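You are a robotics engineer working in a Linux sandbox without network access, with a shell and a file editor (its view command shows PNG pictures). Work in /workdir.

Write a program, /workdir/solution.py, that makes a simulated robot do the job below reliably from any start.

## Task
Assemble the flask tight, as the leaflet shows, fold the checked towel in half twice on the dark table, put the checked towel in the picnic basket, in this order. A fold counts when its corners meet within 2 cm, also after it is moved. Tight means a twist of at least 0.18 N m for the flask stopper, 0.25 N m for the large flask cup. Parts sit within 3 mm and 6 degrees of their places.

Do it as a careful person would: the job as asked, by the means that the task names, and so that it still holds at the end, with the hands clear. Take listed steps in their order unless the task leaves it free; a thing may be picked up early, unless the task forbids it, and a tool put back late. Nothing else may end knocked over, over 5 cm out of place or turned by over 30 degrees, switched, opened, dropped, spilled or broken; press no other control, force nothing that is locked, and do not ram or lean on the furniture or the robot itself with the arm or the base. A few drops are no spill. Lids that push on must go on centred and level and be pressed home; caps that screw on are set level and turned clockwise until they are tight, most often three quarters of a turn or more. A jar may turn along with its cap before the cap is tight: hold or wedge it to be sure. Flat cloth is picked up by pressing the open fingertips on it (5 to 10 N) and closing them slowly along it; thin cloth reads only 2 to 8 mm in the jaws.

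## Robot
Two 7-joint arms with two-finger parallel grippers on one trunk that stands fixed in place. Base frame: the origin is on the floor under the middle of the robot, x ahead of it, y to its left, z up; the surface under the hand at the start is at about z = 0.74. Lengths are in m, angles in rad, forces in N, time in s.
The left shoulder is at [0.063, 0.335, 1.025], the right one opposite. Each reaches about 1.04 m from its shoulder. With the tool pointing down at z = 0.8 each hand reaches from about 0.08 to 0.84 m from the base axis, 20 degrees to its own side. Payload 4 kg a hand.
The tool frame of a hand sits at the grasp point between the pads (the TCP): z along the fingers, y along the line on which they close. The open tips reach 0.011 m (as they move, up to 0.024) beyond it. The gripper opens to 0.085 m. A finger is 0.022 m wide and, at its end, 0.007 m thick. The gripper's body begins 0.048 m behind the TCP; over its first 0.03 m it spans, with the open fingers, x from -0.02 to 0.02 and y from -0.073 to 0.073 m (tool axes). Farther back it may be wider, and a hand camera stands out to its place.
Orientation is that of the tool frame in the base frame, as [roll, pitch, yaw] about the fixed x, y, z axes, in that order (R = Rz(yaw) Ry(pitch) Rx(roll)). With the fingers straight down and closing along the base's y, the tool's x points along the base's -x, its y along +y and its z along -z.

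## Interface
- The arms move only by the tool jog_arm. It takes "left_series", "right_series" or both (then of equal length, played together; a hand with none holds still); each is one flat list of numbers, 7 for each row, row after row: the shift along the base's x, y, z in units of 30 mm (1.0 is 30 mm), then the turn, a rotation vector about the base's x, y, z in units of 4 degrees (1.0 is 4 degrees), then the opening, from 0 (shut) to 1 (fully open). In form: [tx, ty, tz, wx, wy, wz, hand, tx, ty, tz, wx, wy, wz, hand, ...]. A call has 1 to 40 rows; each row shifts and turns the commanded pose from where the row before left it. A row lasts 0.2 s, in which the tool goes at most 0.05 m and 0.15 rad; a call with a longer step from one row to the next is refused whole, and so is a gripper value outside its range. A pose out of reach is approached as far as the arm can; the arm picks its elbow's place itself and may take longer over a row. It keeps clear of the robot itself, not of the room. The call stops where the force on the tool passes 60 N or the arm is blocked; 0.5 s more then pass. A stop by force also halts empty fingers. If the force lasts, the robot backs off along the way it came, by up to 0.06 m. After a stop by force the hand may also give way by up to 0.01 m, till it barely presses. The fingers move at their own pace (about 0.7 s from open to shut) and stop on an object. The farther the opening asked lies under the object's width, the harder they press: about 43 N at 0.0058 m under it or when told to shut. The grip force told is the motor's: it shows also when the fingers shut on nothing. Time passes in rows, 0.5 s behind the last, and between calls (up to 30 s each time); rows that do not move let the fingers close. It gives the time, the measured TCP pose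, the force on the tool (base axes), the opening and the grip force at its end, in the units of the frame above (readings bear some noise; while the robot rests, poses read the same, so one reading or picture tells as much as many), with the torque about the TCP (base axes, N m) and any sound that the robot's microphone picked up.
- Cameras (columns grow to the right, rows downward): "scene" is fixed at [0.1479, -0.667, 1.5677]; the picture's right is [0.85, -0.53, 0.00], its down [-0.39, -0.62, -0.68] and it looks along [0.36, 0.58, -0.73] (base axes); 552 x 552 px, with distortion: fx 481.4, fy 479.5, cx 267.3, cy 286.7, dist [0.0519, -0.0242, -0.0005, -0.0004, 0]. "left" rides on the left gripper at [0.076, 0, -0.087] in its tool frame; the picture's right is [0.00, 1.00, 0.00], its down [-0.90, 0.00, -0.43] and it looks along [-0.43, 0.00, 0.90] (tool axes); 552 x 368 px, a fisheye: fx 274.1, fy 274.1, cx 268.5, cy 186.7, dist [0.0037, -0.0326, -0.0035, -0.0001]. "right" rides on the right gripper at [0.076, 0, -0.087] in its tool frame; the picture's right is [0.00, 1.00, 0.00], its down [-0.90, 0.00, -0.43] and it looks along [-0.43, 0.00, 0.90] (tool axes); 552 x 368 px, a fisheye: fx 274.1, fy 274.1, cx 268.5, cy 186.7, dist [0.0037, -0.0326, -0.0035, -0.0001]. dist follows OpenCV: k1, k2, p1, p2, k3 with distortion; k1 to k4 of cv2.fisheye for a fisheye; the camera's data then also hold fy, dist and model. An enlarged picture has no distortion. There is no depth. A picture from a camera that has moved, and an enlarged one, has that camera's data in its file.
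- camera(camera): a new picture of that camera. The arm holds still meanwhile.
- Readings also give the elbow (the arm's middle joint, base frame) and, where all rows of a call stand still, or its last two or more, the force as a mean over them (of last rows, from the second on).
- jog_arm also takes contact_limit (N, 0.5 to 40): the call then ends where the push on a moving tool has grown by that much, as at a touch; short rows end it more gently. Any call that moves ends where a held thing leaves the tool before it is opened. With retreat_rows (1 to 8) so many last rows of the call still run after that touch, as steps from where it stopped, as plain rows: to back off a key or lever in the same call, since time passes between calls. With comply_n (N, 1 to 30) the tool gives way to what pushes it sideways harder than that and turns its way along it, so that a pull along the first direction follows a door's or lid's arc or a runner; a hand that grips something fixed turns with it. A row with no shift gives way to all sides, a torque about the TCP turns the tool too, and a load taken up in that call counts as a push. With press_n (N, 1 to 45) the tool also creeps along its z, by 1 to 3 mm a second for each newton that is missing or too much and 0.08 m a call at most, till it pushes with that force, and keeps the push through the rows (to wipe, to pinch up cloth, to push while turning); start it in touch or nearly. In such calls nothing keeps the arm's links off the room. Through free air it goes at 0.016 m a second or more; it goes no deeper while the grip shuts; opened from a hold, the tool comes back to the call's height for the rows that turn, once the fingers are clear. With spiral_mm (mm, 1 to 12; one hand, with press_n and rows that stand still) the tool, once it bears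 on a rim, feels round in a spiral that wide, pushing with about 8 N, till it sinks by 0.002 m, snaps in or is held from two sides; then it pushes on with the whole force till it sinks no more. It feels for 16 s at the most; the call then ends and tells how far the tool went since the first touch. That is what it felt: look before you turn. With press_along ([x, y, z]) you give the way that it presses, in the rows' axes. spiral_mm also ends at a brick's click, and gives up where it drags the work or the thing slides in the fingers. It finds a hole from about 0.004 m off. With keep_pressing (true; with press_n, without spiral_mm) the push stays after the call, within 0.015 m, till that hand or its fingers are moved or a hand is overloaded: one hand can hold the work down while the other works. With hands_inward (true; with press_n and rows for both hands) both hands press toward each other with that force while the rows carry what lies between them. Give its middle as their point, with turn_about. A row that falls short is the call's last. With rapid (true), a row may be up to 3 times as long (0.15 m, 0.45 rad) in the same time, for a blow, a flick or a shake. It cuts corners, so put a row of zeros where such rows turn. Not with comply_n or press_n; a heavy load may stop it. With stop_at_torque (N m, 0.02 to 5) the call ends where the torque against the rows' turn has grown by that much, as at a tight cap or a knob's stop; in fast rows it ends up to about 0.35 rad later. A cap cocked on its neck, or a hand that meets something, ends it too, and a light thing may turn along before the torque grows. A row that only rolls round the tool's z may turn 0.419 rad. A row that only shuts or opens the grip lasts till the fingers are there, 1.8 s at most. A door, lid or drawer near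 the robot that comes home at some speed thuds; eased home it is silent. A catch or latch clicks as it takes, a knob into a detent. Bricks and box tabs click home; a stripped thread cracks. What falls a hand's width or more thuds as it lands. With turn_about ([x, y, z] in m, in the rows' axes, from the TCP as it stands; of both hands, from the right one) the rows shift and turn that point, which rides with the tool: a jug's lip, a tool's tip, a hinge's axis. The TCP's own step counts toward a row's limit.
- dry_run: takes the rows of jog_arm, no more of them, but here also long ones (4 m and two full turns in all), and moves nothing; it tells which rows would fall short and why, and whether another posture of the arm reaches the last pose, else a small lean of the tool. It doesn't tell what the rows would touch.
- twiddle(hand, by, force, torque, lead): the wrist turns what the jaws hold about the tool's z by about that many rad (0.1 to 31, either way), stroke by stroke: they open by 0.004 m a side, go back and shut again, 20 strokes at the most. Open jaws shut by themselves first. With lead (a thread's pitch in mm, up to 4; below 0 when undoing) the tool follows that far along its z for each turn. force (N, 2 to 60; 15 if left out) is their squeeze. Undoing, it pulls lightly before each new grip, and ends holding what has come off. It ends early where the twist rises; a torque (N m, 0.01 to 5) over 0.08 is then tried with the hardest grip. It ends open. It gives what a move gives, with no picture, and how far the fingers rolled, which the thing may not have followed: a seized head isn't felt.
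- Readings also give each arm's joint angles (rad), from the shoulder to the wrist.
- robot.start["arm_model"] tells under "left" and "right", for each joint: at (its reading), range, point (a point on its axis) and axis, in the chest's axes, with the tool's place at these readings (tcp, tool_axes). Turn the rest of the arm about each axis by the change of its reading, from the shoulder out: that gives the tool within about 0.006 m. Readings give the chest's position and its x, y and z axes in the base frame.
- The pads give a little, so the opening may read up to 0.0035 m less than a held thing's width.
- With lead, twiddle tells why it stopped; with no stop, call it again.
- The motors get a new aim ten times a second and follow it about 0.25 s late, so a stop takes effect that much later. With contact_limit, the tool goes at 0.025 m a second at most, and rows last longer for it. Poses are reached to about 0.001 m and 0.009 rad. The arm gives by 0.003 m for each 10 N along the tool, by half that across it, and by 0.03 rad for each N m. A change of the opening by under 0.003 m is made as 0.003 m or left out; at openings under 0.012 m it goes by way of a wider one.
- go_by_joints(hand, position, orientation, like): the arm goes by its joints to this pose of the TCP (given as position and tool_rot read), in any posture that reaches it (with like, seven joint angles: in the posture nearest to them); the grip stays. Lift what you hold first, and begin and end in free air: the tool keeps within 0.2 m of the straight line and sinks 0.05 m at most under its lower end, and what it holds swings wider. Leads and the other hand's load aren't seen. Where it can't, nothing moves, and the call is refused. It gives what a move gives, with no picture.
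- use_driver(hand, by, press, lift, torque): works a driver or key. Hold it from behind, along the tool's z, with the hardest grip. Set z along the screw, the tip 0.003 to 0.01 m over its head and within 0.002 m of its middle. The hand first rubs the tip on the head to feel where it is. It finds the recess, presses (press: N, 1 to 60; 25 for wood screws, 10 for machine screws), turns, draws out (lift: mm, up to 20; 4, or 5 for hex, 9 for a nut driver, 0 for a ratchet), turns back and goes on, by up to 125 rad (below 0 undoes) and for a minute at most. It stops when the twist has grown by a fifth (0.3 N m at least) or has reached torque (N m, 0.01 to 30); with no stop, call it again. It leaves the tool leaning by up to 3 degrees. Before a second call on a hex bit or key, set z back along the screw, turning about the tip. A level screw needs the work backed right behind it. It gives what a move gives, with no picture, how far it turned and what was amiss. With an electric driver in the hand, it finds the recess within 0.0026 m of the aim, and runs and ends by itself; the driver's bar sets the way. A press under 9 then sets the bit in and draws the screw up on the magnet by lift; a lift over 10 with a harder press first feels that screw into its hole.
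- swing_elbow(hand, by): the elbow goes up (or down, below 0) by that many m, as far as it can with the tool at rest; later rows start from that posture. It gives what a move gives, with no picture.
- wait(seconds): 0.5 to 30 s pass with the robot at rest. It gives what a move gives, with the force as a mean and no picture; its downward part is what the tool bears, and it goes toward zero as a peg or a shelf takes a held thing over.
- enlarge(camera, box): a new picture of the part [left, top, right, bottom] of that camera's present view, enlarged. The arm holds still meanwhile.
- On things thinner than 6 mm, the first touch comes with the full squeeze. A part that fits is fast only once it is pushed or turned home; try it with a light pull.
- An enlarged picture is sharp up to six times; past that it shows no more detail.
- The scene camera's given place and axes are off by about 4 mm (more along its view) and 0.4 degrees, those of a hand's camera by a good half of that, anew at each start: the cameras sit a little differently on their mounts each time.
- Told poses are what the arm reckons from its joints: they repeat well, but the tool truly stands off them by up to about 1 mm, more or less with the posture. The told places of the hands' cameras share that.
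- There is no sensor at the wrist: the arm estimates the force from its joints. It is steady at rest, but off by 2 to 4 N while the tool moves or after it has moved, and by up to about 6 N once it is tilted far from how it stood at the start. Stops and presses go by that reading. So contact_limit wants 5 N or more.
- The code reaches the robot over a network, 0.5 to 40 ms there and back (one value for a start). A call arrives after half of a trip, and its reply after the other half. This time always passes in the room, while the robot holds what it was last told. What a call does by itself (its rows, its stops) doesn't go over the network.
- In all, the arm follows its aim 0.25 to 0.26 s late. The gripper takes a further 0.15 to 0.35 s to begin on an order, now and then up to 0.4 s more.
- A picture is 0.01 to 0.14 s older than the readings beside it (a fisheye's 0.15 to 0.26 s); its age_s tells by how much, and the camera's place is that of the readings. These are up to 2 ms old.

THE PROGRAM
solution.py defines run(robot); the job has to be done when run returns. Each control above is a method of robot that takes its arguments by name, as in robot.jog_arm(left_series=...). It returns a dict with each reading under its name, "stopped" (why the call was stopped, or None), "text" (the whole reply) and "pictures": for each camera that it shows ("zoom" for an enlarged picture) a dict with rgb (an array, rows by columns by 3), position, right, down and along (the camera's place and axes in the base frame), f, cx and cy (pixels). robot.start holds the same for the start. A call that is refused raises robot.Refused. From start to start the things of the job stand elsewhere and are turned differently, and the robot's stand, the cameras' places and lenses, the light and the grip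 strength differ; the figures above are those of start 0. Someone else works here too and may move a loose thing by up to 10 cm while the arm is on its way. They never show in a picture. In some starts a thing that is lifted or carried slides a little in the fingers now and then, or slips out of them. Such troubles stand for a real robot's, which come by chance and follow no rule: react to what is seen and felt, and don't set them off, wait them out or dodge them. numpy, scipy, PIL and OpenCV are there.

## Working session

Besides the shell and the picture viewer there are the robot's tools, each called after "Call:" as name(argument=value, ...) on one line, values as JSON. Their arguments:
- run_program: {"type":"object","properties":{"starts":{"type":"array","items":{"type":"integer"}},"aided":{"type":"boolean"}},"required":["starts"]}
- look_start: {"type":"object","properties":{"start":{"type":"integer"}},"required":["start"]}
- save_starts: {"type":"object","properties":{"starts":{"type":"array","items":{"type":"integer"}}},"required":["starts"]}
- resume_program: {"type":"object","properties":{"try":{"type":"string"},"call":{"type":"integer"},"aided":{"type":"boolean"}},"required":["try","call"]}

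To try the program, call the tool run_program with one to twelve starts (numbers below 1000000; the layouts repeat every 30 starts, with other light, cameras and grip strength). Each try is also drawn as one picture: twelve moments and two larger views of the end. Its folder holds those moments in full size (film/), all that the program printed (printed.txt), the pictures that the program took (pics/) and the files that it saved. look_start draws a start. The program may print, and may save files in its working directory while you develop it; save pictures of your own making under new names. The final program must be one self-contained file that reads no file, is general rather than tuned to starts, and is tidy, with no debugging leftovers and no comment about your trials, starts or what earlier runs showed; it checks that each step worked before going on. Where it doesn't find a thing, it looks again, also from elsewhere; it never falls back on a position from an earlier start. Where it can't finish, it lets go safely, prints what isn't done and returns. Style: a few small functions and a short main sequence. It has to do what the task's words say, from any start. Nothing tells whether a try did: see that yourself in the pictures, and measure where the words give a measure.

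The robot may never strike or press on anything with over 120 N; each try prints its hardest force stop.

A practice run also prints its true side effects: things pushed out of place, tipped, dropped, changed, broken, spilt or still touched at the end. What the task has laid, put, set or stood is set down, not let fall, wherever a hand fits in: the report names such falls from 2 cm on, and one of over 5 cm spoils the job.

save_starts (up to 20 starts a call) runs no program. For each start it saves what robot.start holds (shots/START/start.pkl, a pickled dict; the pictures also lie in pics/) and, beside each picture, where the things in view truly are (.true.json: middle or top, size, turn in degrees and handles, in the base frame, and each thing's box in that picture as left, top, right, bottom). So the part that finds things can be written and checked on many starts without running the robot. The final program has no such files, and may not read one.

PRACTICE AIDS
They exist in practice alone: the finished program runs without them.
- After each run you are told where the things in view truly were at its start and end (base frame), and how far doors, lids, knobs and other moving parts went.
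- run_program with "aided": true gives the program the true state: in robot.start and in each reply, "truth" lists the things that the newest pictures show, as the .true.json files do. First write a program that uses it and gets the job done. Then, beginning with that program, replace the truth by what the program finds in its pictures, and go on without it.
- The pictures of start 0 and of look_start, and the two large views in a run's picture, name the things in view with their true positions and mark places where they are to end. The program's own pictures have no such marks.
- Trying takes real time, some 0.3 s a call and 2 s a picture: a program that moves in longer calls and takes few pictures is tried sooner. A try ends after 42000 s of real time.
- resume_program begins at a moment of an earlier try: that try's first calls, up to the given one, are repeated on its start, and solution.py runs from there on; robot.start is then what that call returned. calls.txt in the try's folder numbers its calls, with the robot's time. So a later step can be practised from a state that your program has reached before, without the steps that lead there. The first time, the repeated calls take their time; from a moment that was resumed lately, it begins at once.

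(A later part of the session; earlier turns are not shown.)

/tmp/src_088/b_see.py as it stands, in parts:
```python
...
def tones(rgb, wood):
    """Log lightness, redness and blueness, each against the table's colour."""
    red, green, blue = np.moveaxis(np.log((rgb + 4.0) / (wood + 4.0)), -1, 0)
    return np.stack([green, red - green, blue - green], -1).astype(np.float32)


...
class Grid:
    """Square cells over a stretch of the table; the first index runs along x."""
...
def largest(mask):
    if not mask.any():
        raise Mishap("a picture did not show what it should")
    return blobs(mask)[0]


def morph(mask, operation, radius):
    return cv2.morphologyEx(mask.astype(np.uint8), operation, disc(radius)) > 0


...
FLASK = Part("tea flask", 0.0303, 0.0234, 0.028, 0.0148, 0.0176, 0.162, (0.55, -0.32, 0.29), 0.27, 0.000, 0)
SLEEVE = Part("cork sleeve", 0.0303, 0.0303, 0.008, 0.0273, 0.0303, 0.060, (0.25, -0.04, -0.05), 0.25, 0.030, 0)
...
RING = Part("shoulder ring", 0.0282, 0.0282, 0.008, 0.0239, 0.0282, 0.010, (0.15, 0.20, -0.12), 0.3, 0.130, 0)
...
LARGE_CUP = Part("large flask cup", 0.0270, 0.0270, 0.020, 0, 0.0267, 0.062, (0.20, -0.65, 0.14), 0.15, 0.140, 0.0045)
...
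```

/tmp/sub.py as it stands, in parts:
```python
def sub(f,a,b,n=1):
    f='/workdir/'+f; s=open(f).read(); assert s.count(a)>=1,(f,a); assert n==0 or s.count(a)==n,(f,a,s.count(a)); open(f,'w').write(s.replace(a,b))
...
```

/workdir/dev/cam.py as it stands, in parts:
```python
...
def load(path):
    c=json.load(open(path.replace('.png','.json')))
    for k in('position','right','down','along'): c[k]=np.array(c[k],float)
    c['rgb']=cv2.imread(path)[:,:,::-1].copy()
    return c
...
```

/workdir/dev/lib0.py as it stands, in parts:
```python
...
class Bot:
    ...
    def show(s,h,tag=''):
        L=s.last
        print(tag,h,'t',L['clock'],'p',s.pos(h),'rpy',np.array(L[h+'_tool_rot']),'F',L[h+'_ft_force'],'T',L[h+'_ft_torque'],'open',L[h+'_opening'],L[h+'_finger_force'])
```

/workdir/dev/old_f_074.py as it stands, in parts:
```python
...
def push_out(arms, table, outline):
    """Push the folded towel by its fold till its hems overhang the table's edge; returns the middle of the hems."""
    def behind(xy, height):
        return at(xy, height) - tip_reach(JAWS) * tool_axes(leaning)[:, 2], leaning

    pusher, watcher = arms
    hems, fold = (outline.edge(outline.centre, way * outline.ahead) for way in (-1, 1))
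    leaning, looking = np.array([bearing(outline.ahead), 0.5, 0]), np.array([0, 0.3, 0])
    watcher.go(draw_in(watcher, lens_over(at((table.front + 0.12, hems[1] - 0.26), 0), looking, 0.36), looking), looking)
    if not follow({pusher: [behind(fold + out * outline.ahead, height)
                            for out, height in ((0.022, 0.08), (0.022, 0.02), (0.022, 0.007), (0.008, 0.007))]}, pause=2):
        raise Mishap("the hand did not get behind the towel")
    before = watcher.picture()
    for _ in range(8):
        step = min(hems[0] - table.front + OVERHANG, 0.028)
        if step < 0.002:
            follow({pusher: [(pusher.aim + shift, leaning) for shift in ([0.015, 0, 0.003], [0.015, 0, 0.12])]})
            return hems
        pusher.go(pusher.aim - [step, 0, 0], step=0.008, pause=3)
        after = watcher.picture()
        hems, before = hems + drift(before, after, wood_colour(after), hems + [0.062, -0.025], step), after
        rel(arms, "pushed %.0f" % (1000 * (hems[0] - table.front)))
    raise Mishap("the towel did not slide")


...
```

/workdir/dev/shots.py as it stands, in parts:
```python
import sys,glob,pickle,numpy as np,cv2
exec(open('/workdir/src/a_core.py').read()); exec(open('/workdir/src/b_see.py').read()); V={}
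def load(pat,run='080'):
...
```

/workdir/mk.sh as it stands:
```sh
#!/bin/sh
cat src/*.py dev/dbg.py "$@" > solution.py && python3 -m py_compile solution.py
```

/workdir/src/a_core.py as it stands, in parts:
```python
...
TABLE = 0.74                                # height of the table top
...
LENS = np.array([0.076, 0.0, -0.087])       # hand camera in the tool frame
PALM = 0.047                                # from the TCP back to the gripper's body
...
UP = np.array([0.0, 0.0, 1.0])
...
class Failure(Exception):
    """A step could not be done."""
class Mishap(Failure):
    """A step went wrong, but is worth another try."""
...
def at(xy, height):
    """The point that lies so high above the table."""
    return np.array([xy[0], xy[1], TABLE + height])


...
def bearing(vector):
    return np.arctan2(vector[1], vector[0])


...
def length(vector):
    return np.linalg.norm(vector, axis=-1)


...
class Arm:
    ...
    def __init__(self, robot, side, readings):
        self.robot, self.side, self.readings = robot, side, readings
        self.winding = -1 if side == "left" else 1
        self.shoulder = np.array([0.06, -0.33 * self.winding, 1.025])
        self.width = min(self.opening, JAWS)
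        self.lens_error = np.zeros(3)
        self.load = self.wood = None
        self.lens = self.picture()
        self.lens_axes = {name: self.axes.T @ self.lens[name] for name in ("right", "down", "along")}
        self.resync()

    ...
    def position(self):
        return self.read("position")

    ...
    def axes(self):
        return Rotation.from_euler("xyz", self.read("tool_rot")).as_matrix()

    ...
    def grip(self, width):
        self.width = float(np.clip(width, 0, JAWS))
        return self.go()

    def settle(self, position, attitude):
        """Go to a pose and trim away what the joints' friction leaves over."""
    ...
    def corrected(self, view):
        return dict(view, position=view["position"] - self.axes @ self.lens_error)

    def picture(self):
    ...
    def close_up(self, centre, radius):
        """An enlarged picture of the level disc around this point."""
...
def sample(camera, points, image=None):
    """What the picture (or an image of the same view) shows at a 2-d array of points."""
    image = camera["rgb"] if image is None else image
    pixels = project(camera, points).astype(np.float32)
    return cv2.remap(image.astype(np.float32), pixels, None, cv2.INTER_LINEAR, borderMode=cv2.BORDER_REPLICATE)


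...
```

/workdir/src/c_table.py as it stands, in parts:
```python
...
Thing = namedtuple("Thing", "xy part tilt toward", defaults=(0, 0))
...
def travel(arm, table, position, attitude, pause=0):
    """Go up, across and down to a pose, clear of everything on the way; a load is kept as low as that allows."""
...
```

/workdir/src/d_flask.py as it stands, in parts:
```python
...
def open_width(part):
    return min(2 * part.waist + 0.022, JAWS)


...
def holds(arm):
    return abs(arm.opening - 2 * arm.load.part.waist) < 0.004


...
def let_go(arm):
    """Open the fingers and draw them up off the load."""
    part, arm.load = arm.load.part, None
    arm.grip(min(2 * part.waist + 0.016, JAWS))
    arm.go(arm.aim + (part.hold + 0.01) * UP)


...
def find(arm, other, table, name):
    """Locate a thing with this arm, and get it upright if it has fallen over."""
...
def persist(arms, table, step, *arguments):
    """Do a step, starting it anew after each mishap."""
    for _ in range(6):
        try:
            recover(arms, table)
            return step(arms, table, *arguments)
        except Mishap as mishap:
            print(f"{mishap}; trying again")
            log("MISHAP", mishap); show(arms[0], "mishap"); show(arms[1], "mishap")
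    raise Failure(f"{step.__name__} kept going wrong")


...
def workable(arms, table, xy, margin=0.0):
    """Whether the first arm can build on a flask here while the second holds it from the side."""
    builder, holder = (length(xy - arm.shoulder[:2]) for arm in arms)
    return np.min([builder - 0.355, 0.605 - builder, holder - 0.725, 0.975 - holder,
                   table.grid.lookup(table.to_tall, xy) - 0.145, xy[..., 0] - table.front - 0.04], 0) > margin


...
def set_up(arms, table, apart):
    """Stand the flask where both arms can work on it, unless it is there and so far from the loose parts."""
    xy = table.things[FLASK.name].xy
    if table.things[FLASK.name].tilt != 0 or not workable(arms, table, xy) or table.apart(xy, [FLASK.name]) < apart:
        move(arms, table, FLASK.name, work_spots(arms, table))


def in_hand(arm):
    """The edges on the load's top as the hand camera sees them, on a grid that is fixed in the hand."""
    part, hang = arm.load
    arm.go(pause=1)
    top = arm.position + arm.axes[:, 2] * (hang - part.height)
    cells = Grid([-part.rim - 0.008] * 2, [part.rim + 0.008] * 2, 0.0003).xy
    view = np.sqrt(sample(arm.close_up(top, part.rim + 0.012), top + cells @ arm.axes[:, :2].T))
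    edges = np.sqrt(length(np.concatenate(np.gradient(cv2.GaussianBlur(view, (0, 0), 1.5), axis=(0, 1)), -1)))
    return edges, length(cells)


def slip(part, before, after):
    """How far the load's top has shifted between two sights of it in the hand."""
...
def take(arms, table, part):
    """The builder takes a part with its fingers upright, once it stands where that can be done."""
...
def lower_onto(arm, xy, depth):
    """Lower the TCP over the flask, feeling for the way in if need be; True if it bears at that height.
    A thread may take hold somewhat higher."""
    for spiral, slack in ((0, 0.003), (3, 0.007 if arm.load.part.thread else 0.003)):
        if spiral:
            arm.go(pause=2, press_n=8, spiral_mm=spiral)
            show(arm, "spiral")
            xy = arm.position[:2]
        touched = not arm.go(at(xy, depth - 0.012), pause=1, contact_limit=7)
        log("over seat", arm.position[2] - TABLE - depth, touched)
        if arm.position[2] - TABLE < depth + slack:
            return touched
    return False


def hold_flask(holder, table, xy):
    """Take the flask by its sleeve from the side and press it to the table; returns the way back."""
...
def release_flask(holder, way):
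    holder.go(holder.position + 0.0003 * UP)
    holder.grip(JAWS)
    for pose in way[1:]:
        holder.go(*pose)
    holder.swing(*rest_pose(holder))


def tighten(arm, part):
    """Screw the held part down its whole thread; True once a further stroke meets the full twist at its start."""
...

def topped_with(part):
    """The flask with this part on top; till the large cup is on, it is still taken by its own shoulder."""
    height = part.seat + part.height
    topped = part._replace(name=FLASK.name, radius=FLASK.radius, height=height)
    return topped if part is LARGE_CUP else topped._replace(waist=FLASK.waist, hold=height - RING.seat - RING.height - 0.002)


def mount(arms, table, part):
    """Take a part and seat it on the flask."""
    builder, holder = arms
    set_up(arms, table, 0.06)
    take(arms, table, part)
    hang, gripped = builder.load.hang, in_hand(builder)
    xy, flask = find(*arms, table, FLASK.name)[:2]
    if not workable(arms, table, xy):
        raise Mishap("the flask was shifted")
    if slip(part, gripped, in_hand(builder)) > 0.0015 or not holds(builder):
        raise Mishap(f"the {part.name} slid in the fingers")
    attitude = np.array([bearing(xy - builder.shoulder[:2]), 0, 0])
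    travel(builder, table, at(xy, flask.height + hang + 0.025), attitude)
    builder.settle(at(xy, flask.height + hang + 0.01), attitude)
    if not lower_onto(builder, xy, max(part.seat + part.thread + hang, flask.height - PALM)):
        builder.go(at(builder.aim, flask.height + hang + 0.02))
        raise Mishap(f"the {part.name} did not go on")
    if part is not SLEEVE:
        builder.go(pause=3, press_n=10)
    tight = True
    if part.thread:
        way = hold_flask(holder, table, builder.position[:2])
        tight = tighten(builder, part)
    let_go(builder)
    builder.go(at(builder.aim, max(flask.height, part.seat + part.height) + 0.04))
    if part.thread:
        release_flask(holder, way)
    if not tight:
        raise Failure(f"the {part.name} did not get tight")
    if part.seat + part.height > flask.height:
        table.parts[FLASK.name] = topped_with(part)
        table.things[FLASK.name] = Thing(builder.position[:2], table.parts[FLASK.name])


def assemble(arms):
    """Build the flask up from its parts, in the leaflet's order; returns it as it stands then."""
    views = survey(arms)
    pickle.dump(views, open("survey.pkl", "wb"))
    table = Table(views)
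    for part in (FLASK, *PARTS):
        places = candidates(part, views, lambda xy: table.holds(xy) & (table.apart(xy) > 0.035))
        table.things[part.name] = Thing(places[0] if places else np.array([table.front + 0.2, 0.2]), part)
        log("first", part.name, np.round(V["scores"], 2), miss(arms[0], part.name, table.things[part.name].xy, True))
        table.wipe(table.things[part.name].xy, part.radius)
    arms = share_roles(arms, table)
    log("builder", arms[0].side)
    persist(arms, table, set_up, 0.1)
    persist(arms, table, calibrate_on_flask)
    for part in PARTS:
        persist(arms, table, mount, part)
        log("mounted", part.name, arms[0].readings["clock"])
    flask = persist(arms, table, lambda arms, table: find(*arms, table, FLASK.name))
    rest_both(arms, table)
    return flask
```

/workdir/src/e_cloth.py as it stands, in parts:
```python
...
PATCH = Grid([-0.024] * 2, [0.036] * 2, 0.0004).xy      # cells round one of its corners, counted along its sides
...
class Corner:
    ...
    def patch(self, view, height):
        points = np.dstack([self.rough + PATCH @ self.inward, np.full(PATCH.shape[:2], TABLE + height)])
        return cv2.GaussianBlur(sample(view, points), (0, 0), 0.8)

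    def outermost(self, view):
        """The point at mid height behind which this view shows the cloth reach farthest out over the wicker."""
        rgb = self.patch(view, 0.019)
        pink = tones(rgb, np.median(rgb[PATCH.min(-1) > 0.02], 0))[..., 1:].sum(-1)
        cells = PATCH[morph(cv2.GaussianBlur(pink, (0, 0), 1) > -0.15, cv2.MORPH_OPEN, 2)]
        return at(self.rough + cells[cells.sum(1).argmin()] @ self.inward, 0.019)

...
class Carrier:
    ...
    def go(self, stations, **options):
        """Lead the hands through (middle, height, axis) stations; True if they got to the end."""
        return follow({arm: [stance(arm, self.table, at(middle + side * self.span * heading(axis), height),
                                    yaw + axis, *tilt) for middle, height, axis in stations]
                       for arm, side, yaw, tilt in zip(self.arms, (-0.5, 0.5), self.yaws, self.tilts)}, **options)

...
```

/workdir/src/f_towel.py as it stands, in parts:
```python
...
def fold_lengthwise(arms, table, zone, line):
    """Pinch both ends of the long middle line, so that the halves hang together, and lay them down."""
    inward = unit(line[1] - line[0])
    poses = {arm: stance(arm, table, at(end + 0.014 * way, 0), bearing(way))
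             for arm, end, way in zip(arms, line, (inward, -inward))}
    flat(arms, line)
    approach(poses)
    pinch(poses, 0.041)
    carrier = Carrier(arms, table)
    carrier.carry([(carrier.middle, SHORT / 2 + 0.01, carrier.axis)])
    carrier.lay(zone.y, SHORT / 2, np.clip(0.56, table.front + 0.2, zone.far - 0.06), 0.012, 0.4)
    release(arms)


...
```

```bash
cd /workdir; grep -n "meet the other\|STRIP\|clamped\|REDO\|^zone\|SUCC\|FAIL\|MISHAP" runs/088_start171/log.txt | cut -c1-200 | head -40; python3 /tmp/z3.py 090 | cut -c1-220
```

```text
29:MISHAP the grip band slid in the fingers
47:MISHAP the shoulder ring slid in the fingers
72:MISHAP the flask stopper got out of reach
121:zone Zone(near=np.float64(0.3200000000000002), far=np.float64(0.6750000000000002), y=np.float64(-0.18500000000002598), ground=Ground(mix=(1, -0.5, -1.3), reach=20)) 0.32 0.835 [array([ 0.531, -0.8
159:STRIP t 953.4 real 1693 [[417,34,1],[417,-402,1],[414,-401,2],[419,26,3]] open 0.52 
162:    clamped l 5.1/22 r 6.1/7
163:   d:clamped t 992.9 real 1854 [[449,6,1],[446,-370,1],[442,-368,2],[449,-2,3]] open 0.41 
182:    clamped r 5.1/23
198:SUCCESS 1138.3 2180
199:REDO done
220:MISHAP the towel did not follow both hands
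242:MISHAP the hands were stopped on their way to the towel
247:MISHAP the hands were stopped on their way to the towel
252:MISHAP the hands were stopped on their way to the towel
257:MISHAP the hands were stopped on their way to the towel
261:   !! 1632.0 ['right hand out of reach, approached as far as the arm can: row 27 (row 27: the arm would meet the other arm; short by 0.011 m and ']
262:MISHAP the hands were stopped on their way to the towel
268:MISHAP the hands were stopped on their way to the towel
272:   !! 1675.4 ['right hand out of reach, approached as far as the arm can: row 27 (row 27: the arm would meet the other arm; short by 0.011 m and ']
273:MISHAP the hands were stopped on their way to the towel
277:   !! 1700.3 ['right hand out of reach, approached as far as the arm can: row 27 (row 27: the arm would meet the other arm; short by 0.011 m and ']
278:MISHAP the hands were stopped on their way to the towel
282:   !! 1725.0 ['left hand out of reach, approached as far as the arm can: row 27 (row 27: the arm would meet the other arm; short by 0.035 m and 0']
283:MISHAP the hands were stopped on their way to the towel
288:   !! 1755.9 ['left hand out of reach, approached as far as the arm can: row 28 (row 28: the arm would meet the other arm; short by 0.012 m and 0']
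289:MISHAP the hands were stopped on their way to the towel
293:   !! 1781.4 ['left hand out of reach, approached as far as the arm can: row 27 (row 27: the arm would meet the other arm; short by 0.027 m and 0']
294:MISHAP the hands were stopped on their way to the towel
299:MISHAP the hands were stopped on their way to the towel
326:STRIP t 1960.8 real 3999 [[421,31,5],[420,-403,1],[417,-406,2],[417,30,9]] open 0.52 
329:    clamped l 3.6/23 r 3.6/23
330:   d:clamped t 1986.9 real 4113 [[448,-6,5],[446,-365,1],[444,-367,2],[444,-7,8]] open 0.39 
344:REDO the corners of the second fold don't meet
439:STRIP t 2911.8 real 6781 [[420,30,5],[422,-404,1],[419,-406,8],[419,24,16]] open 0.51 
442:    clamped l 4.7/23 r 4.0/23
443:   d:clamped t 2932.7 real 6896 [[450,5,5],[450,-370,1],[445,-370,7],[448,-1,16]] open 0.4 
462:    clamped r 4.4/23
478:SUCCESS 3086.1 7301
119.0 k0 n4 182s flat[1,1,17,6] | S[3,2,1,1] 7 4 aim -2.5 >>  not follow both hands
119.1 k0 n14 807s flat[1,4,1,3] | S[3,6,1,1] 12 5 aim -4.3 >>  not follow both hands
119.2 k0 n6 327s flat[1,1,1,2] | S[1,2,1,1] 8 2 aim -3.0 >>  not follow both hands
119.3 k0
170.0 k0 n6 233s flat[6,1,3,27] | S[8,3,1,1] 7 4 aim -4.7 | [11,1,3,2] xy 10 G 13 est 18(l18,h0) cl13.2 >> he towel's four layers
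170.1 k0 n7 279s flat[1,3,18,24] | S[5,4,1,2] 4 2 aim -2.9 | [9,4,6,4] xy 9 G 11 est 14(l14,h0) cl4.0 | [16,8,12,10] xy 8 G 9 est 34(l13,h14) >> l folded in the basket
170.2 k0 n9 355s flat[1,1,6,11] | S[6,1,1,1] 6 4 aim -0.7 | [11,8,6,5] xy 16 G 16 est 14(l14,h0) cl4.0 | [19,15,15,13] xy 10 G 10 est 45(l15,h8) >> l folded in the basket
170.3 k0 n5 170s flat[4,4,16,14] | S[5,9,1,1] 7 12 aim -1.8 | [12,4,8,7] xy 7 G 10 est 14(l14,h0) cl4.0 | [22,9,17,15] xy 11 G 17 est 29(l11,h5) >> l folded in the basket
170.4 k0 n7 300s flat[4,1,18,19] | S[8,4,1,1] 8 7 aim -2.7 | [13,3,6,5] xy 8 G 12 est 16(l16,h0) cl4.0 | [21,9,15,12] xy 13 G 18 est 26(l13,h8) >> l folded in the basket
172.0 k0 n14 1060s flat[2,3,1,3] | S[9,5,1,1] 8 5 aim -1.4 | [14,1,4,4] xy 10 G 14 est 13(l13,h0) cl4.3 | [20,6,10,10] xy 14 G 17 est 26(l19,h22) >> l folded in the basket
172.1 k0 n8 399s flat[1,1,8,23] | S[2,1,1,5] 3 20 aim -3.2 | [3,1,1,1] xy 19 G 19 est 14(l14,h0) cl4.3 | [7,6,8,6] xy 23 G 23 est 32(l17,h8) >> l folded in the basket
173.0 k0 n17 883s flat[1,23,3,2] | S[2,26,1,1] 2 31 aim -0.1 | [3,1,3,2] xy 8 G 8 est 17(l17,h0) cl4.9 | [8,6,7,7] xy 13 G 13 est 33(l13,h31) >> l folded in the basket
173.1 k0 n7 284s flat[1,11,17,2] | S[1,12,1,5] 4 11 aim -2.5 | [3,1,2,1] xy 6 G 6 est 12(l12,h0) cl4.9 | [7,6,6,6] xy 8 G 9 est 40(l12,h37) >> l folded in the basket
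173.2 k0 n5 179s flat[1,15,18,1] | S[2,20,1,6] 3 22 aim -0.2 | [3,1,1,1] xy 8 G 8 est 16(l16,h0) cl5.3 | [9,6,6,6] xy 10 G 11 est 31(l10,h30) >> l folded in the basket
173.3 k0
175.0 k0 n9 407s flat[1,9,12,16] | S[4,11,4,1] 8 10 aim -2.4 | [5,1,5,2] xy 12 G 12 est 17(l17,h0) cl3.9 | [7,6,9,8] xy 18 G 18 est 29(l14,h8) >> l folded in the basket
175.1 k0 n10 462s flat[1,3,12,18] | S[7,10,6,1] 5 10 aim -0.7 | [10,3,9,7] xy 9 G 10 est 16(l16,h0) cl4.8 | [13,10,12,14] xy 10 G 10 est 23(l19,h13) >> l folded in the basket
175.2 k0 n6 235s flat[8,6,3,1] | S[16,7,4,3] 14 5 aim -2.3 | [28,5,7,1] xy 26 G 38 est 21(l21,h0) >> second fold don't meet
175.3 k0 n6 237s flat[9,4,1,6] | S[11,8,2,1] 9 9 aim -1.6 | [12,1,9,7] xy 7 G 11 est 10(l10,h0) cl4.8 | [18,6,16,14] xy 5 G 12 est 35(l12,h7) >> l folded in the basket
175.4 k0
176.0 k0 n7 317s flat[1,1,7,18] | S[2,2,2,1] 7 4 aim -5.0 | [1,1,1,2] xy 54 G 54 est 62(l62,h0) >> second fold don't meet
176.1 k0 n4 114s flat[6,1,6,8] | S[6,4,1,1] 8 8 aim -3.8 | [9,3,1,9] xy 45 G 45 >> second fold don't meet
176.2 k0 n5 204s flat[15,1,15,3] | S[15,2,3,1] 13 3 aim -3.0 | [21,4,8,5] xy 8 G 17 est 13(l13,h0) cl4.9 | [31,11,20,14] xy 11 G 20 est 48(l16,h-2) >> l folded in the basket
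176.3 k0 n8 295s flat[5,5,26,13] | S[8,9,6,2] 3 8 aim -1.9 | [15,1,16,6] xy 32 G 35 est 47(l47,h0) >> second fold don't meet
176.4 k0 n8 376s flat[3,2,19,16] | S[8,4,1,1] 7 5 aim -4.8 | [11,10,8,7] xy 45 G 45 est 32(l32,h0) FLAP >> second fold don't meet
176.5 k0
178.0 k0 n5 210s flat[1,12,1,1] | S[4,29,2,18] 4 12 aim -0.5 | [8,1,6,3] xy 14 G 14 est 13(l13,h0) cl4.7 | [16,6,14,8] xy 7 G 10 est 72(l8,h-15) >> l folded in the basket
178.1 k0 n13 635s flat[7,13,3,34] | S[8,18,1,3] 8 16 aim -0.6 | [16,1,4,5] xy 11 G 16 est 10(l10,h0) cl4.7 | [22,6,9,9] xy 7 G 16 >> l folded in the basket
178.2 k0 n6 251s flat[10,5,9,30] | S[17,8,1,1] 16 8 aim -1.3 | [21,3,4,5] xy 7 G 19 est 16(l16,h0) cl4.7 | [25,7,9,8] xy 8 G 18 est 36(l15,h2) >> l folded in the basket
178.3 k0
181.0 k0 n22 1226s flat[1,6,1,23] | S[3,21,4,13] 10 31 aim 3.4 | [1,22,1,17] xy 27 G 31 est 14(l14,h0) cl4.3 | [9,25,6,18] xy 32 G 33 est 30(l14,h22) >> l folded in the basket
181.1 k0 n7 284s flat[1,1,21,21] | S[2,2,2,2] 18 6 aim -6.0 | [17,8,1,8] xy 36 G 37 est 22(l22,h0) >> second fold don't meet
181.2 k0
197.0 k0 n8 502s flat[1,1,7,19] | S[3,2,1,1] 4 2 aim -4.5 | [2,1,1,6] xy 19 G 19 est 19(l19,h0) cl4.8 | [18,9,8,14] xy 105 G 106 est 42(l21,h5) FLAP >> l folded in the basket
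197.1 k0 n5 240s flat[1,12,16,13] | S[3,14,1,1] 3 15 aim -2.5 | [6,1,3,2] xy 12 G 13 est 16(l16,h0) cl5.1 | [13,6,11,8] xy 11 G 11 est 20(l14,h8) >> done
197.2 k0 n8 469s flat[4,5,11,1] | S[12,5,4,1] 8 4 aim -3.4 | [13,1,9,2] xy 33 G 34 est 33(l33,h0) >> second fold don't meet
197.3 k0
198.0 k0 n4 123s flat[1,1,6,14] | S[2,2,1,1] 2 3 aim -1.6 | [5,1,4,2] xy 5 G 5 est 12(l12,h0) cl4.0 | [11,6,8,6] xy 10 G 11 est 34(l15,h33) >> l folded in the basket
198.1 k0 n10 425s flat[4,5,24,25] | S[7,7,2,6] 5 7 aim -1.3 | [7,1,1,2] xy 71 G 71 >> second fold don't meet
198.2 k0 n6 250s flat[5,12,15,13] | S[7,16,1,9] 6 7 aim -1.0 | [14,1,6,1] xy 12 G 16 est 13(l13,h0) cl4.4 | [21,6,14,7] xy 8 G 16 est 30(l12,h29) >> l folded in the basket
198.3 k0 n10 454s flat[19,3,5,1] | S[21,13,1,9] 20 5 aim 0.3 | [21,5,1,3] xy 62 G 64 >> second fold don't meet
198.4 k0 n4 166s flat[10,12,1,18] | S[14,15,11,1] 3 15 aim -0.0 | [15,1,10,10] xy 52 G 53 >> second fold don't meet
198.5 k0
```

```bash
cd /workdir; cp -r src /tmp/src_090; cat dev/sub.py; python3 - <<'E'
import sys; sys.path.insert(0,'dev')
from sub import *
f='src/e_cloth.py'
between(f,'''        rgb = self.patch(view, 0.019)
''','''        return at(self.rough + cells[cells.sum(1)''','''        rgb, wicker = self.patch(view, 0.019), PATCH.min(-1) < -0.012
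        pale = tones(rgb, np.median(rgb[wicker], 0)) @ (0.3, 1.3, 1.5)
        between = (np.percentile(pale[wicker], 90) + np.percentile(pale[PATCH.min(-1) > 0.02], 60)) / 2
        cells = PATCH[largest(morph(pale > between, cv2.MORPH_OPEN, 1))]
''')
sub('src/f_towel.py','np.clip(0.56, table.front + 0.2, zone.far - 0.06)','np.clip(0.56, table.front + 0.2, max(zone.far - 0.06, 0.535))')
f='src/a_core.py'
sub(f,'self.lens_error = np.zeros(3)','self.lens_error, self.lens_offset = np.zeros(3), np.zeros(3)')
sub(f,'''        return dict(view, position=view["position"] - self.axes @ self.lens_error)
''','''        """A picture with its camera placed as calibrated, and in line with the arm's own reading but for noise."""
        self.lens_offset += 0.3 * (view["position"] - self.position - self.axes @ LENS - self.lens_offset)
        offset = self.lens_offset - self.lens_offset.clip(-0.0003, 0.0003)
        return dict(view, position=view["position"] - offset - self.axes @ self.lens_error)
''')
f='src/d_flask.py'
between(f,'''    top = arm.position + arm.axes[:, 2] * (hang - part.height)
''','''    edges = np.sqrt(length(np.concatenate(np.gradient(cv2.GaussianBlur(view''','''    top, cells = (hang - part.height) * UP, Grid([-part.rim - 0.008] * 2, [part.rim + 0.008] * 2, 0.0003).xy
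    camera = dict(arm.close_up(arm.position + arm.axes @ top, part.rim + 0.012), position=LENS, **arm.lens_axes)
    view = np.sqrt(sample(camera, top + cells @ np.eye(2, 3)))
''')
sub(f,'    for _ in range(6):\n        try:\n            recover','    for _ in range(8):\n        try:\n            recover')
sub(f,'''        if arm.position[2] - TABLE < depth + slack:
            return touched
    return False
''','''        if not holds(arm) or arm.position[2] - TABLE < depth + slack:
            return touched and holds(arm)
    return False


def retrieve(arm, xy, depth):
    """Feel down the flask for a load that slipped out over it, and take hold of it again; True if it was there."""
    part, felt = arm.load.part, False
    for height in np.arange(depth, max(arm.position[2] - TABLE, depth) + 0.001, 0.005)[::-1]:
        arm.grip(open_width(part))
        free = arm.go(at(xy, height), contact_limit=7)
        arm.grip(0)
        if felt or not free:
            break
        felt = holds(arm)
    show(arm, "felt")
    if not holds(arm):
        arm.grip(open_width(part))
    return holds(arm)


def seat(arm, table, flask):
    """Lower the load to its place on the flask. The sleeve slides the last of its way by itself."""
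    (part, hang), xy = arm.load, flask.xy
    over, attitude = flask.part.height + hang, np.array([bearing(xy - arm.shoulder[:2]), 0, 0])
    depth = max(part.seat + part.thread + hang, flask.part.height - PALM)
    travel(arm, table, at(xy, over + 0.025), attitude)
    arm.settle(at(xy, over + 0.01), attitude)
    if holds(arm) and lower_onto(arm, xy, depth):
        if part is not SLEEVE:
            arm.go(pause=3, press_n=10)
    elif holds(arm) or retrieve(arm, xy, depth) or part is not SLEEVE:
        arm.go(at(arm.aim, over + 0.02), step=0.015)
        raise Mishap(f"the {part.name} did not go on")
''')
between(f,'''def topped_with(part):''','''def assemble(arms):''','''def topped_with(part):
    """The flask once this part is on; till that is the large cup, it is taken by its own shoulder, above the ring."""
    top = part if part.seat + part.height > FLASK.height else FLASK
    height = top.seat + top.height
    topped = top._replace(name=FLASK.name, radius=FLASK.radius, height=height)
    return topped if part is LARGE_CUP else topped._replace(waist=FLASK.waist, hold=height - RING.seat - RING.height - 0.002)


def mount(arms, table, part):
    """Take a part, seat it on the flask and, if it has a thread, tighten it."""
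    builder, holder = arms
    if table.things[part.name].tilt != 0:
        find(*arms, table, part.name)
    set_up(arms, table, 0.06)
    take(arms, table, part)
    gripped, flask = in_hand(builder), find(*arms, table, FLASK.name)
    if not workable(arms, table, flask.xy):
        raise Mishap("the flask was shifted")
    if slip(part, gripped, in_hand(builder)) > 0.0015 or not holds(builder):
        raise Mishap(f"the {part.name} slid in the fingers")
    seat(builder, table, flask)
    table.parts[FLASK.name] = topped = topped_with(part)
    way = hold_flask(holder, table, builder.position[:2]) if part.thread else None
    tight = not part.thread or tighten(builder, part)
    let_go(builder)
    builder.go(at(builder.aim, topped.height + 0.04))
    table.things[FLASK.name] = Thing(builder.position[:2], topped)
    if way:
        release_flask(holder, way)
    if not tight:
        raise Failure(f"the {part.name} did not get tight")


''')
sub(f,'''    table.parts[FLASK.name] = topped = topped_with(part)
    way = hold''','''    way = hold''')
sub(f,'''    let_go(builder)
    builder.go(at(builder.aim, topped''','''    table.parts[FLASK.name] = topped = topped_with(part)
    let_go(builder)
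    builder.go(at(builder.aim, topped''')
E
grep -n "def outermost" -A 10 src/e_cloth.py; grep -n "def in_hand" -A 12 src/d_flask.py; grep -n "def mount" -A 32 src/d_flask.py; grep -n "def begin" -A 8 dev/cloth.py
```

```text
def sub(f,a,b,n=1):
    f='/workdir/'+f; s=open(f).read(); assert s.count(a)>=1,(f,a); assert n==0 or s.count(a)==n,(f,a,s.count(a)); open(f,'w').write(s.replace(a,b))
def between(f,a,b,new):
    f='/workdir/'+f; s=open(f).read(); i=s.index(a); j=s.index(b,i+1) if b else len(s); open(f,'w').write(s[:i]+new+s[j:])
238:    def outermost(self, view):
239-        """The point at mid height behind which this view shows the cloth reach farthest out over the wicker."""
240-        rgb, wicker = self.patch(view, 0.019), PATCH.min(-1) < -0.012
241-        pale = tones(rgb, np.median(rgb[wicker], 0)) @ (0.3, 1.3, 1.5)
242-        between = (np.percentile(pale[wicker], 90) + np.percentile(pale[PATCH.min(-1) > 0.02], 60)) / 2
243-        cells = PATCH[largest(morph(pale > between, cv2.MORPH_OPEN, 1))]
244-        return at(self.rough + cells[cells.sum(1).argmin()] @ self.inward, 0.019)
245-
246-    def top(self, arm, table):
247-        """Where the tip of the top layer stands in the basket, by two glances across the towel."""
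248-        point, sights = at(self.tip, 0.015), []
338:def in_hand(arm):
339-    """The edges on the load's top as the hand camera sees them, on a grid that is fixed in the hand."""
340-    part, hang = arm.load
341-    arm.go(pause=1)
342-    top, cells = (hang - part.height) * UP, Grid([-part.rim - 0.008] * 2, [part.rim + 0.008] * 2, 0.0003).xy
343-    camera = dict(arm.close_up(arm.position + arm.axes @ top, part.rim + 0.012), position=LENS, **arm.lens_axes)
344-    view = np.sqrt(sample(camera, top + cells @ np.eye(2, 3)))
345-    edges = np.sqrt(length(np.concatenate(np.gradient(cv2.GaussianBlur(view, (0, 0), 1.5), axis=(0, 1)), -1)))
346-    return edges, length(cells)
347-
348-
349-def slip(part, before, after):
350-    """How far the load's top has shifted between two sights of it in the hand."""
468:def mount(arms, table, part):
469-    """Take a part, seat it on the flask and, if it has a thread, tighten it."""
470-    builder, holder = arms
471-    if table.things[part.name].tilt != 0:
472-        find(*arms, table, part.name)
473-    set_up(arms, table, 0.06)
474-    take(arms, table, part)
475-    gripped, flask = in_hand(builder), find(*arms, table, FLASK.name)
476-    if not workable(arms, table, flask.xy):
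477-        raise Mishap("the flask was shifted")
478-    if slip(part, gripped, in_hand(builder)) > 0.0015 or not holds(builder):
479-        raise Mishap(f"the {part.name} slid in the fingers")
480-    seat(builder, table, flask)
481-    way = hold_flask(holder, table, builder.position[:2]) if part.thread else None
482-    tight = not part.thread or tighten(builder, part)
483-    table.parts[FLASK.name] = topped = topped_with(part)
484-    let_go(builder)
485-    builder.go(at(builder.aim, topped.height + 0.04))
486-    table.things[FLASK.name] = Thing(builder.position[:2], topped)
487-    if way:
488-        release_flask(holder, way)
489-    if not tight:
490-        raise Failure(f"the {part.name} did not get tight")
491-
492-
493-def assemble(arms):
494-    """Build the flask up from its parts, in the leaflet's order; returns it as it stands then."""
495-    views = survey(arms)
496-    pickle.dump(views, open("survey.pkl", "wb"))
497-    table = Table(views)
498-    for part in (FLASK, *PARTS):
499-        places = candidates(part, views, lambda xy: table.holds(xy) & (table.apart(xy) > 0.035))
500-        table.things[part.name] = Thing(places[0] if places else np.array([table.front + 0.2, 0.2]), part)
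94:def begin(arms):
95-    V['layout']=s=which(arms[0]) if 'truth' in arms[0].readings else 0; log('layout',s,LAYOUTS[s]['table'])
96-def miss(arm,name,xy,first=False):
97-    if first: return np.round(1000*(xy[:2]-LAYOUTS[V['layout']]['parts'][name])).astype(int)
98-    t=tru(arm,name); return None if t is None else (np.round(1000*(xy[:2]-t['centre'][:2]),1),t.get('tilt'))
```

```bash
cd /workdir; cat > dev/x38.py <<'E'
def make_room(*a): raise Failure('flask only')
E
./mk.sh dev/layouts.py dev/cloth.py dev/x37.py dev/x38.py; python3 dev/names.py solution.py | head; rm -rf runs/08[0-7]*/pics
```

```text
undefined []
unused ['json', 'peek_scene', 'prelude', 'resumed'] []
```

Call:
run_program(starts=[190,141,197,171,77,121], aided=true)

```text
start 190: the program ran to its end; ended at 660 s after 374 calls; force stops 0; side effects: none; picture: runs/091_start190/film.png
truly, at the start (base frame, m): tea flask middle [0.381, 0.576, 0.821], turned -138.0 degrees; cork sleeve middle [0.571, 0.578, 0.77], turned -44.0 degrees; grip band middle [0.655, 0.423, 0.749], turned 121.0 degrees; shoulder ring middle [0.45, 0.469, 0.745], turned -96.0 degrees; leaf infuser middle [0.7, 0.544, 0.765], turned -175.0 degrees; stopper seal middle [0.468, 0.6, 0.746], turned 11.0 degrees; small flask cup middle [0.573, 0.494, 0.764], turned 87.0 degrees; flask stopper middle [0.57, 0.21, 0.751], turned 7.0 degrees; large flask cup middle [0.375, 0.381, 0.771], turned 101.0 degrees; checked towel middle [0.473, 0.101, 0.763], its own corners [[0.474, 0.151, 0.741], [0.536, 0.076, 0.778], [0.483, 0.091, 0.795], [0.385, 0.195, 0.741]], 24% lying open; dark table top [0.58, 0.61, 0.74], turned -90.0 degrees; picnic basket top [0.609, -0.241, 0.745], turned -87.0 degrees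; flask leaflet middle [0.704, 0.102, 0.883], turned -92.0 degrees
truly, at the end (base frame, m): tea flask middle [0.496, 0.347, 0.821], turned 178.0 degrees; cork sleeve middle [0.496, 0.347, 0.8], turned -79.0 degrees; grip band middle [0.497, 0.347, 0.839], turned 113.0 degrees; shoulder ring middle [0.496, 0.347, 0.875], turned -129.0 degrees; leaf infuser middle [0.496, 0.346, 0.885], turned 163.0 degrees; stopper seal middle [0.496, 0.346, 0.912], turned -38.0 degrees; small flask cup middle [0.496, 0.346, 0.914], turned 57.0 degrees; flask stopper middle [0.496, 0.347, 0.921], turned 134.0 degrees; large flask cup middle [0.496, 0.347, 0.911], turned -141.0 degrees; checked towel middle [0.473, 0.101, 0.763], its own corners [[0.474, 0.151, 0.741], [0.536, 0.076, 0.778], [0.483, 0.091, 0.795], [0.385, 0.195, 0.741]], 24% lying open; dark table top [0.58, 0.61, 0.74], turned -90.0 degrees; picnic basket top [0.609, -0.241, 0.745], turned -87.0 degrees
the left arm was stopped on its way; trying again
the left arm was stopped on its way; trying again
Not done: fold the towel, put it in the basket (flask only).

start 141: the program ran to its end; ended at 626 s after 337 calls; force stops 0; side effects: none; picture: runs/091_start141/film.png
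truly, at the start (base frame, m): tea flask middle [0.706, -0.241, 0.821], turned 68.0 degrees; cork sleeve middle [0.659, -0.045, 0.77], turned 108.0 degrees; grip band middle [0.606, -0.37, 0.749], turned 127.0 degrees; shoulder ring middle [0.545, -0.215, 0.745], turned -152.0 degrees; leaf infuser middle [0.581, 0.064, 0.765], turned -137.0 degrees; stopper seal middle [0.597, -0.137, 0.746], turned -46.0 degrees; small flask cup middle [0.422, 0.036, 0.764], turned -177.0 degrees; flask stopper middle [0.462, -0.341, 0.751], turned 5.0 degrees; large flask cup middle [0.491, -0.037, 0.771], turned 13.0 degrees; checked towel middle [0.465, -0.547, 0.763], its own corners [[0.482, -0.486, 0.741], [0.564, -0.601, 0.792], [0.47, -0.572, 0.803], [0.427, -0.438, 0.741]], 25% lying open; dark table top [0.58, 0.01, 0.74], turned -90.0 degrees; picnic basket top [0.528, -0.856, 0.745], turned -90.0 degrees; flask leaflet middle [0.759, -0.511, 0.883], turned -90.0 degrees; red airlock middle [0.63, 0.143, 0.778], turned -90.0 degrees
truly, at the end (base frame, m): tea flask middle [0.544, -0.316, 0.821], turned -50.0 degrees; cork sleeve middle [0.544, -0.316, 0.8], turned 71.0 degrees; grip band middle [0.544, -0.316, 0.839], turned 163.0 degrees; shoulder ring middle [0.544, -0.316, 0.875], turned 143.0 degrees; leaf infuser middle [0.543, -0.315, 0.885], turned 166.0 degrees; stopper seal middle [0.543, -0.315, 0.912], turned -92.0 degrees; small flask cup middle [0.544, -0.315, 0.914], turned 127.0 degrees; flask stopper middle [0.544, -0.316, 0.921], turned 87.0 degrees; large flask cup middle [0.544, -0.316, 0.911], turned 65.0 degrees; checked towel middle [0.465, -0.547, 0.763], its own corners [[0.482, -0.486, 0.741], [0.564, -0.601, 0.792], [0.47, -0.572,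 0.803], [0.427, -0.438, 0.741]], 25% lying open; dark table top [0.58, 0.01, 0.74], turned -90.0 degrees; picnic basket top [0.528, -0.856, 0.745], turned -90.0 degrees
the flask was shifted; trying again
Not done: fold the towel, put it in the basket (flask only).

start 197: the program ran to its end; ended at 743 s after 409 calls; force stops 0; side effects: none; picture: runs/091_start197/film.png
truly, at the start (base frame, m): tea flask middle [0.514, -0.006, 0.821], turned -78.0 degrees; cork sleeve middle [0.386, 0.451, 0.77], turned 150.0 degrees; grip band middle [0.595, 0.31, 0.749], turned -57.0 degrees; shoulder ring middle [0.531, 0.112, 0.745], turned 73.0 degrees; leaf infuser middle [0.687, 0.191, 0.765], turned -102.0 degrees; stopper seal middle [0.313, 0.267, 0.746], turned 115.0 degrees; small flask cup middle [0.537, 0.222, 0.764], turned 0.0 degrees; flask stopper middle [0.399, 0.183, 0.751], turned -17.0 degrees; large flask cup middle [0.458, 0.346, 0.771], turned 149.0 degrees; checked towel middle [0.487, -0.207, 0.764], its own corners [[0.494, -0.179, 0.741], [0.558, -0.321, 0.745], [0.483, -0.218, 0.814], [0.444, -0.081, 0.741]], 26% lying open; dark table top [0.53, 0.36, 0.74], turned -90.0 degrees; picnic basket top [0.441, -0.488, 0.745], turned -86.0 degrees; flask leaflet middle [0.713, -0.164, 0.883], turned -89.0 degrees
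truly, at the end (base frame, m): tea flask middle [0.653, 0.44, 0.821], turned -52.0 degrees; cork sleeve middle [0.653, 0.441, 0.8], turned 101.0 degrees; grip band middle [0.653, 0.44, 0.839], turned -45.0 degrees; shoulder ring middle [0.653, 0.44, 0.875], turned 91.0 degrees; leaf infuser middle [0.653, 0.44, 0.885], turned 74.0 degrees; stopper seal middle [0.653, 0.44, 0.912], turned 131.0 degrees; small flask cup middle [0.653, 0.44, 0.914], turned 3.0 degrees; large flask cup middle [0.653, 0.44, 0.911], turned -46.0 degrees; checked towel middle [0.487, -0.207, 0.764], its own corners [[0.494, -0.179, 0.741], [0.558, -0.321, 0.745], [0.483, -0.218, 0.814], [0.444, -0.081, 0.741]], 26% lying open; dark table top [0.53, 0.36, 0.74], turned -90.0 degrees; picnic basket top [0.441, -0.488, 0.745], turned -86.0 degrees
the left arm was stopped on its way; trying again
the left arm was stopped on its way; trying again
the left arm was stopped on its way; trying again
Not done: fold the towel, put it in the basket (flask only).

start 171: the program ran to its end; ended at 735 s after 376 calls; force stops 0; side effects: none; picture: runs/091_start171/film.png
truly, at the start (base frame, m): tea flask middle [0.706, -0.241, 0.821], turned 68.0 degrees; cork sleeve middle [0.659, -0.045, 0.77], turned 108.0 degrees; grip band middle [0.606, -0.37, 0.749], turned 127.0 degrees; shoulder ring middle [0.545, -0.215, 0.745], turned -152.0 degrees; leaf infuser middle [0.581, 0.064, 0.765], turned -137.0 degrees; stopper seal middle [0.597, -0.137, 0.746], turned -46.0 degrees; small flask cup middle [0.422, 0.036, 0.764], turned -177.0 degrees; flask stopper middle [0.462, -0.341, 0.751], turned 5.0 degrees; large flask cup middle [0.491, -0.037, 0.771], turned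 13.0 degrees; checked towel middle [0.465, -0.547, 0.763], its own corners [[0.482, -0.486, 0.741], [0.564, -0.601, 0.792], [0.47, -0.572, 0.803], [0.427, -0.438, 0.741]], 25% lying open; dark table top [0.58, 0.01, 0.74], turned -90.0 degrees; picnic basket top [0.528, -0.856, 0.745], turned -90.0 degrees; red airlock middle [0.63, 0.143, 0.778], turned -90.0 degrees; blue airlock middle [0.63, 0.205, 0.778], turned -90.0 degrees; airlock bell middle [0.51, 0.2, 0.755], turned -90.0 degrees; yellow vented lid middle [0.415, 0.19, 0.75], turned -90.0 degrees
truly, at the end (base frame, m): tea flask middle [0.531, -0.293, 0.821], turned -15.0 degrees; cork sleeve middle [0.531, -0.293, 0.8], turned 90.0 degrees; grip band middle [0.531, -0.293, 0.839], turned -68.0 degrees; shoulder ring middle [0.53, -0.293, 0.875], turned -117.0 degrees; leaf infuser middle [0.531, -0.293, 0.885], turned 159.0 degrees; stopper seal middle [0.531, -0.293, 0.912], turned -60.0 degrees; small flask cup middle [0.531, -0.293, 0.914], turned 177.0 degrees; flask stopper middle [0.531, -0.293, 0.921], turned 101.0 degrees; large flask cup middle [0.531, -0.293, 0.911], turned 158.0 degrees; checked towel middle [0.465, -0.547, 0.763], its own corners [[0.482, -0.486, 0.741], [0.564, -0.601, 0.792], [0.47, -0.572, 0.803], [0.427, -0.438, 0.741]], 25% lying open; dark table top [0.58, 0.01, 0.74], turned -90.0 degrees; picnic basket top [0.528, -0.856, 0.745], turned -90.0 degrees
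the right arm was stopped on its way; trying again
Not done: fold the towel, put it in the basket (flask only).

start 77: the program ran to its end; ended at 238 s after 163 calls; force stops 0; side effects: none; picture: runs/091_start77/film.png
truly, at the start (base frame, m): tea flask middle [0.514, -0.006, 0.821], turned -78.0 degrees; cork sleeve middle [0.386, 0.451, 0.77], turned 150.0 degrees; grip band middle [0.595, 0.31, 0.749], turned -57.0 degrees; shoulder ring middle [0.531, 0.112, 0.745], turned 73.0 degrees; leaf infuser middle [0.687, 0.191, 0.765], turned -102.0 degrees; stopper seal middle [0.313, 0.267, 0.746], turned 115.0 degrees; small flask cup middle [0.537, 0.222, 0.764], turned 0.0 degrees; flask stopper middle [0.399, 0.183, 0.751], turned -17.0 degrees; large flask cup middle [0.458, 0.346, 0.771], turned 149.0 degrees; checked towel middle [0.487, -0.207, 0.764], its own corners [[0.494, -0.179, 0.741], [0.558, -0.321, 0.745], [0.483, -0.218, 0.814], [0.444, -0.081, 0.741]], 26% lying open; dark table top [0.53, 0.36, 0.74], turned -90.0 degrees; picnic basket top [0.441, -0.488, 0.745], turned -86.0 degrees; flask leaflet middle [0.713, -0.164, 0.883], turned -89.0 degrees
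truly, at the end (base frame, m): tea flask middle [0.641, 0.416, 0.821], turned -35.0 degrees; cork sleeve middle [0.641, 0.415, 0.8], turned 110.0 degrees; grip band middle [0.641, 0.416, 0.839], turned 12.0 degrees; shoulder ring middle [0.641, 0.415, 0.875], turned 108.0 degrees; leaf infuser middle [0.596, 0.364, 0.756], turned 8.0 degrees; stopper seal middle [0.313, 0.267, 0.746], turned 115.0 degrees; small flask cup middle [0.537, 0.222, 0.764], turned 0.0 degrees; flask stopper middle [0.399, 0.183, 0.751], turned -17.0 degrees; large flask cup middle [0.458, 0.346, 0.771], turned 149.0 degrees; checked towel middle [0.487, -0.207, 0.764], its own corners [[0.494, -0.179, 0.741], [0.558, -0.321, 0.745], [0.483, -0.218, 0.814], [0.444, -0.081, 0.741]], 26% lying open; dark table top [0.53, 0.36, 0.74], turned -90.0 degrees; picnic basket top [0.441, -0.488, 0.745], turned -86.0 degrees; red airlock middle [0.58, 0.493, 0.778], turned -90.0 degrees; blue airlock middle [0.58, 0.555, 0.778], turned -90.0 degrees; yellow airlock middle [0.58, 0.617, 0.778], turned -90.0 degrees; airlock bell middle [0.46, 0.55, 0.755], turned -90.0 degrees
the left arm was stopped on its way; trying again
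Not done: assemble the flask, fold the towel, put it in the basket (the leaf infuser lies where no hand can take it).

start 121: the program ran to its end; ended at 293 s after 194 calls; force stops 0; side effects: none; picture: runs/091_start121/film.png
truly, at the start (base frame, m): tea flask middle [0.44, 0.211, 0.821], turned 138.0 degrees; cork sleeve middle [0.559, 0.097, 0.77], turned 79.0 degrees; grip band middle [0.665, 0.183, 0.749], turned 174.0 degrees; shoulder ring middle [0.39, 0.114, 0.745], turned 108.0 degrees; leaf infuser middle [0.386, -0.065, 0.765], turned -173.0 degrees; stopper seal middle [0.5, -0.141, 0.746], turned 47.0 degrees; small flask cup middle [0.373, -0.194, 0.764], turned -40.0 degrees; flask stopper middle [0.64, -0.054, 0.751], turned 54.0 degrees; large flask cup middle [0.544, -0.048, 0.771], turned 141.0 degrees; checked towel middle [0.413, -0.38, 0.762], its own corners [[0.421, -0.325, 0.741], [0.503, -0.482, 0.748], [0.432, -0.397, 0.789], [0.371, -0.274, 0.741]], 27% lying open; dark table top [0.53, 0.16, 0.74], turned -90.0 degrees; picnic basket top [0.5, -0.69, 0.745], turned -90.0 degrees; flask leaflet middle [0.714, -0.353, 0.883], turned -89.0 degrees
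truly, at the end (base frame, m): tea flask middle [0.491, 0.265, 0.821], turned 146.0 degrees; cork sleeve middle [0.49, 0.265, 0.8], turned 92.0 degrees; grip band middle [0.491, 0.265, 0.839], turned -161.0 degrees; shoulder ring middle [0.49, 0.265, 0.875], turned 135.0 degrees; leaf infuser middle [0.492, 0.265, 0.885], turned -130.0 degrees; stopper seal middle [0.386, 0.237, 0.746], turned -15.0 degrees; small flask cup middle [0.373, -0.194, 0.764], turned -40.0 degrees; flask stopper middle [0.64, -0.054, 0.751], turned 54.0 degrees; large flask cup middle [0.544, -0.048, 0.771], turned 141.0 degrees; checked towel middle [0.413, -0.38, 0.762], its own corners [[0.421, -0.325, 0.741], [0.503, -0.482, 0.748], [0.432, -0.397, 0.789], [0.371, -0.274, 0.741]], 27% lying open; dark table top [0.53, 0.16, 0.74], turned -90.0 degrees; picnic basket top [0.5, -0.69, 0.745], turned -90.0 degrees; red vented lid middle [0.365, 0.415, 0.75], turned -90.0 degrees; yellow vented lid middle [0.365, 0.34, 0.75], turned -90.0 degrees; blue vented lid middle [0.365, 0.49, 0.75], turned -90.0 degrees; airlock bell middle [0.46, 0.42, 0.755], turned -90.0 degrees
the stopper seal slid in the fingers; trying again
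Not done: assemble the flask, fold the towel, put it in the basket (the stopper seal lies where no hand can take it).
```

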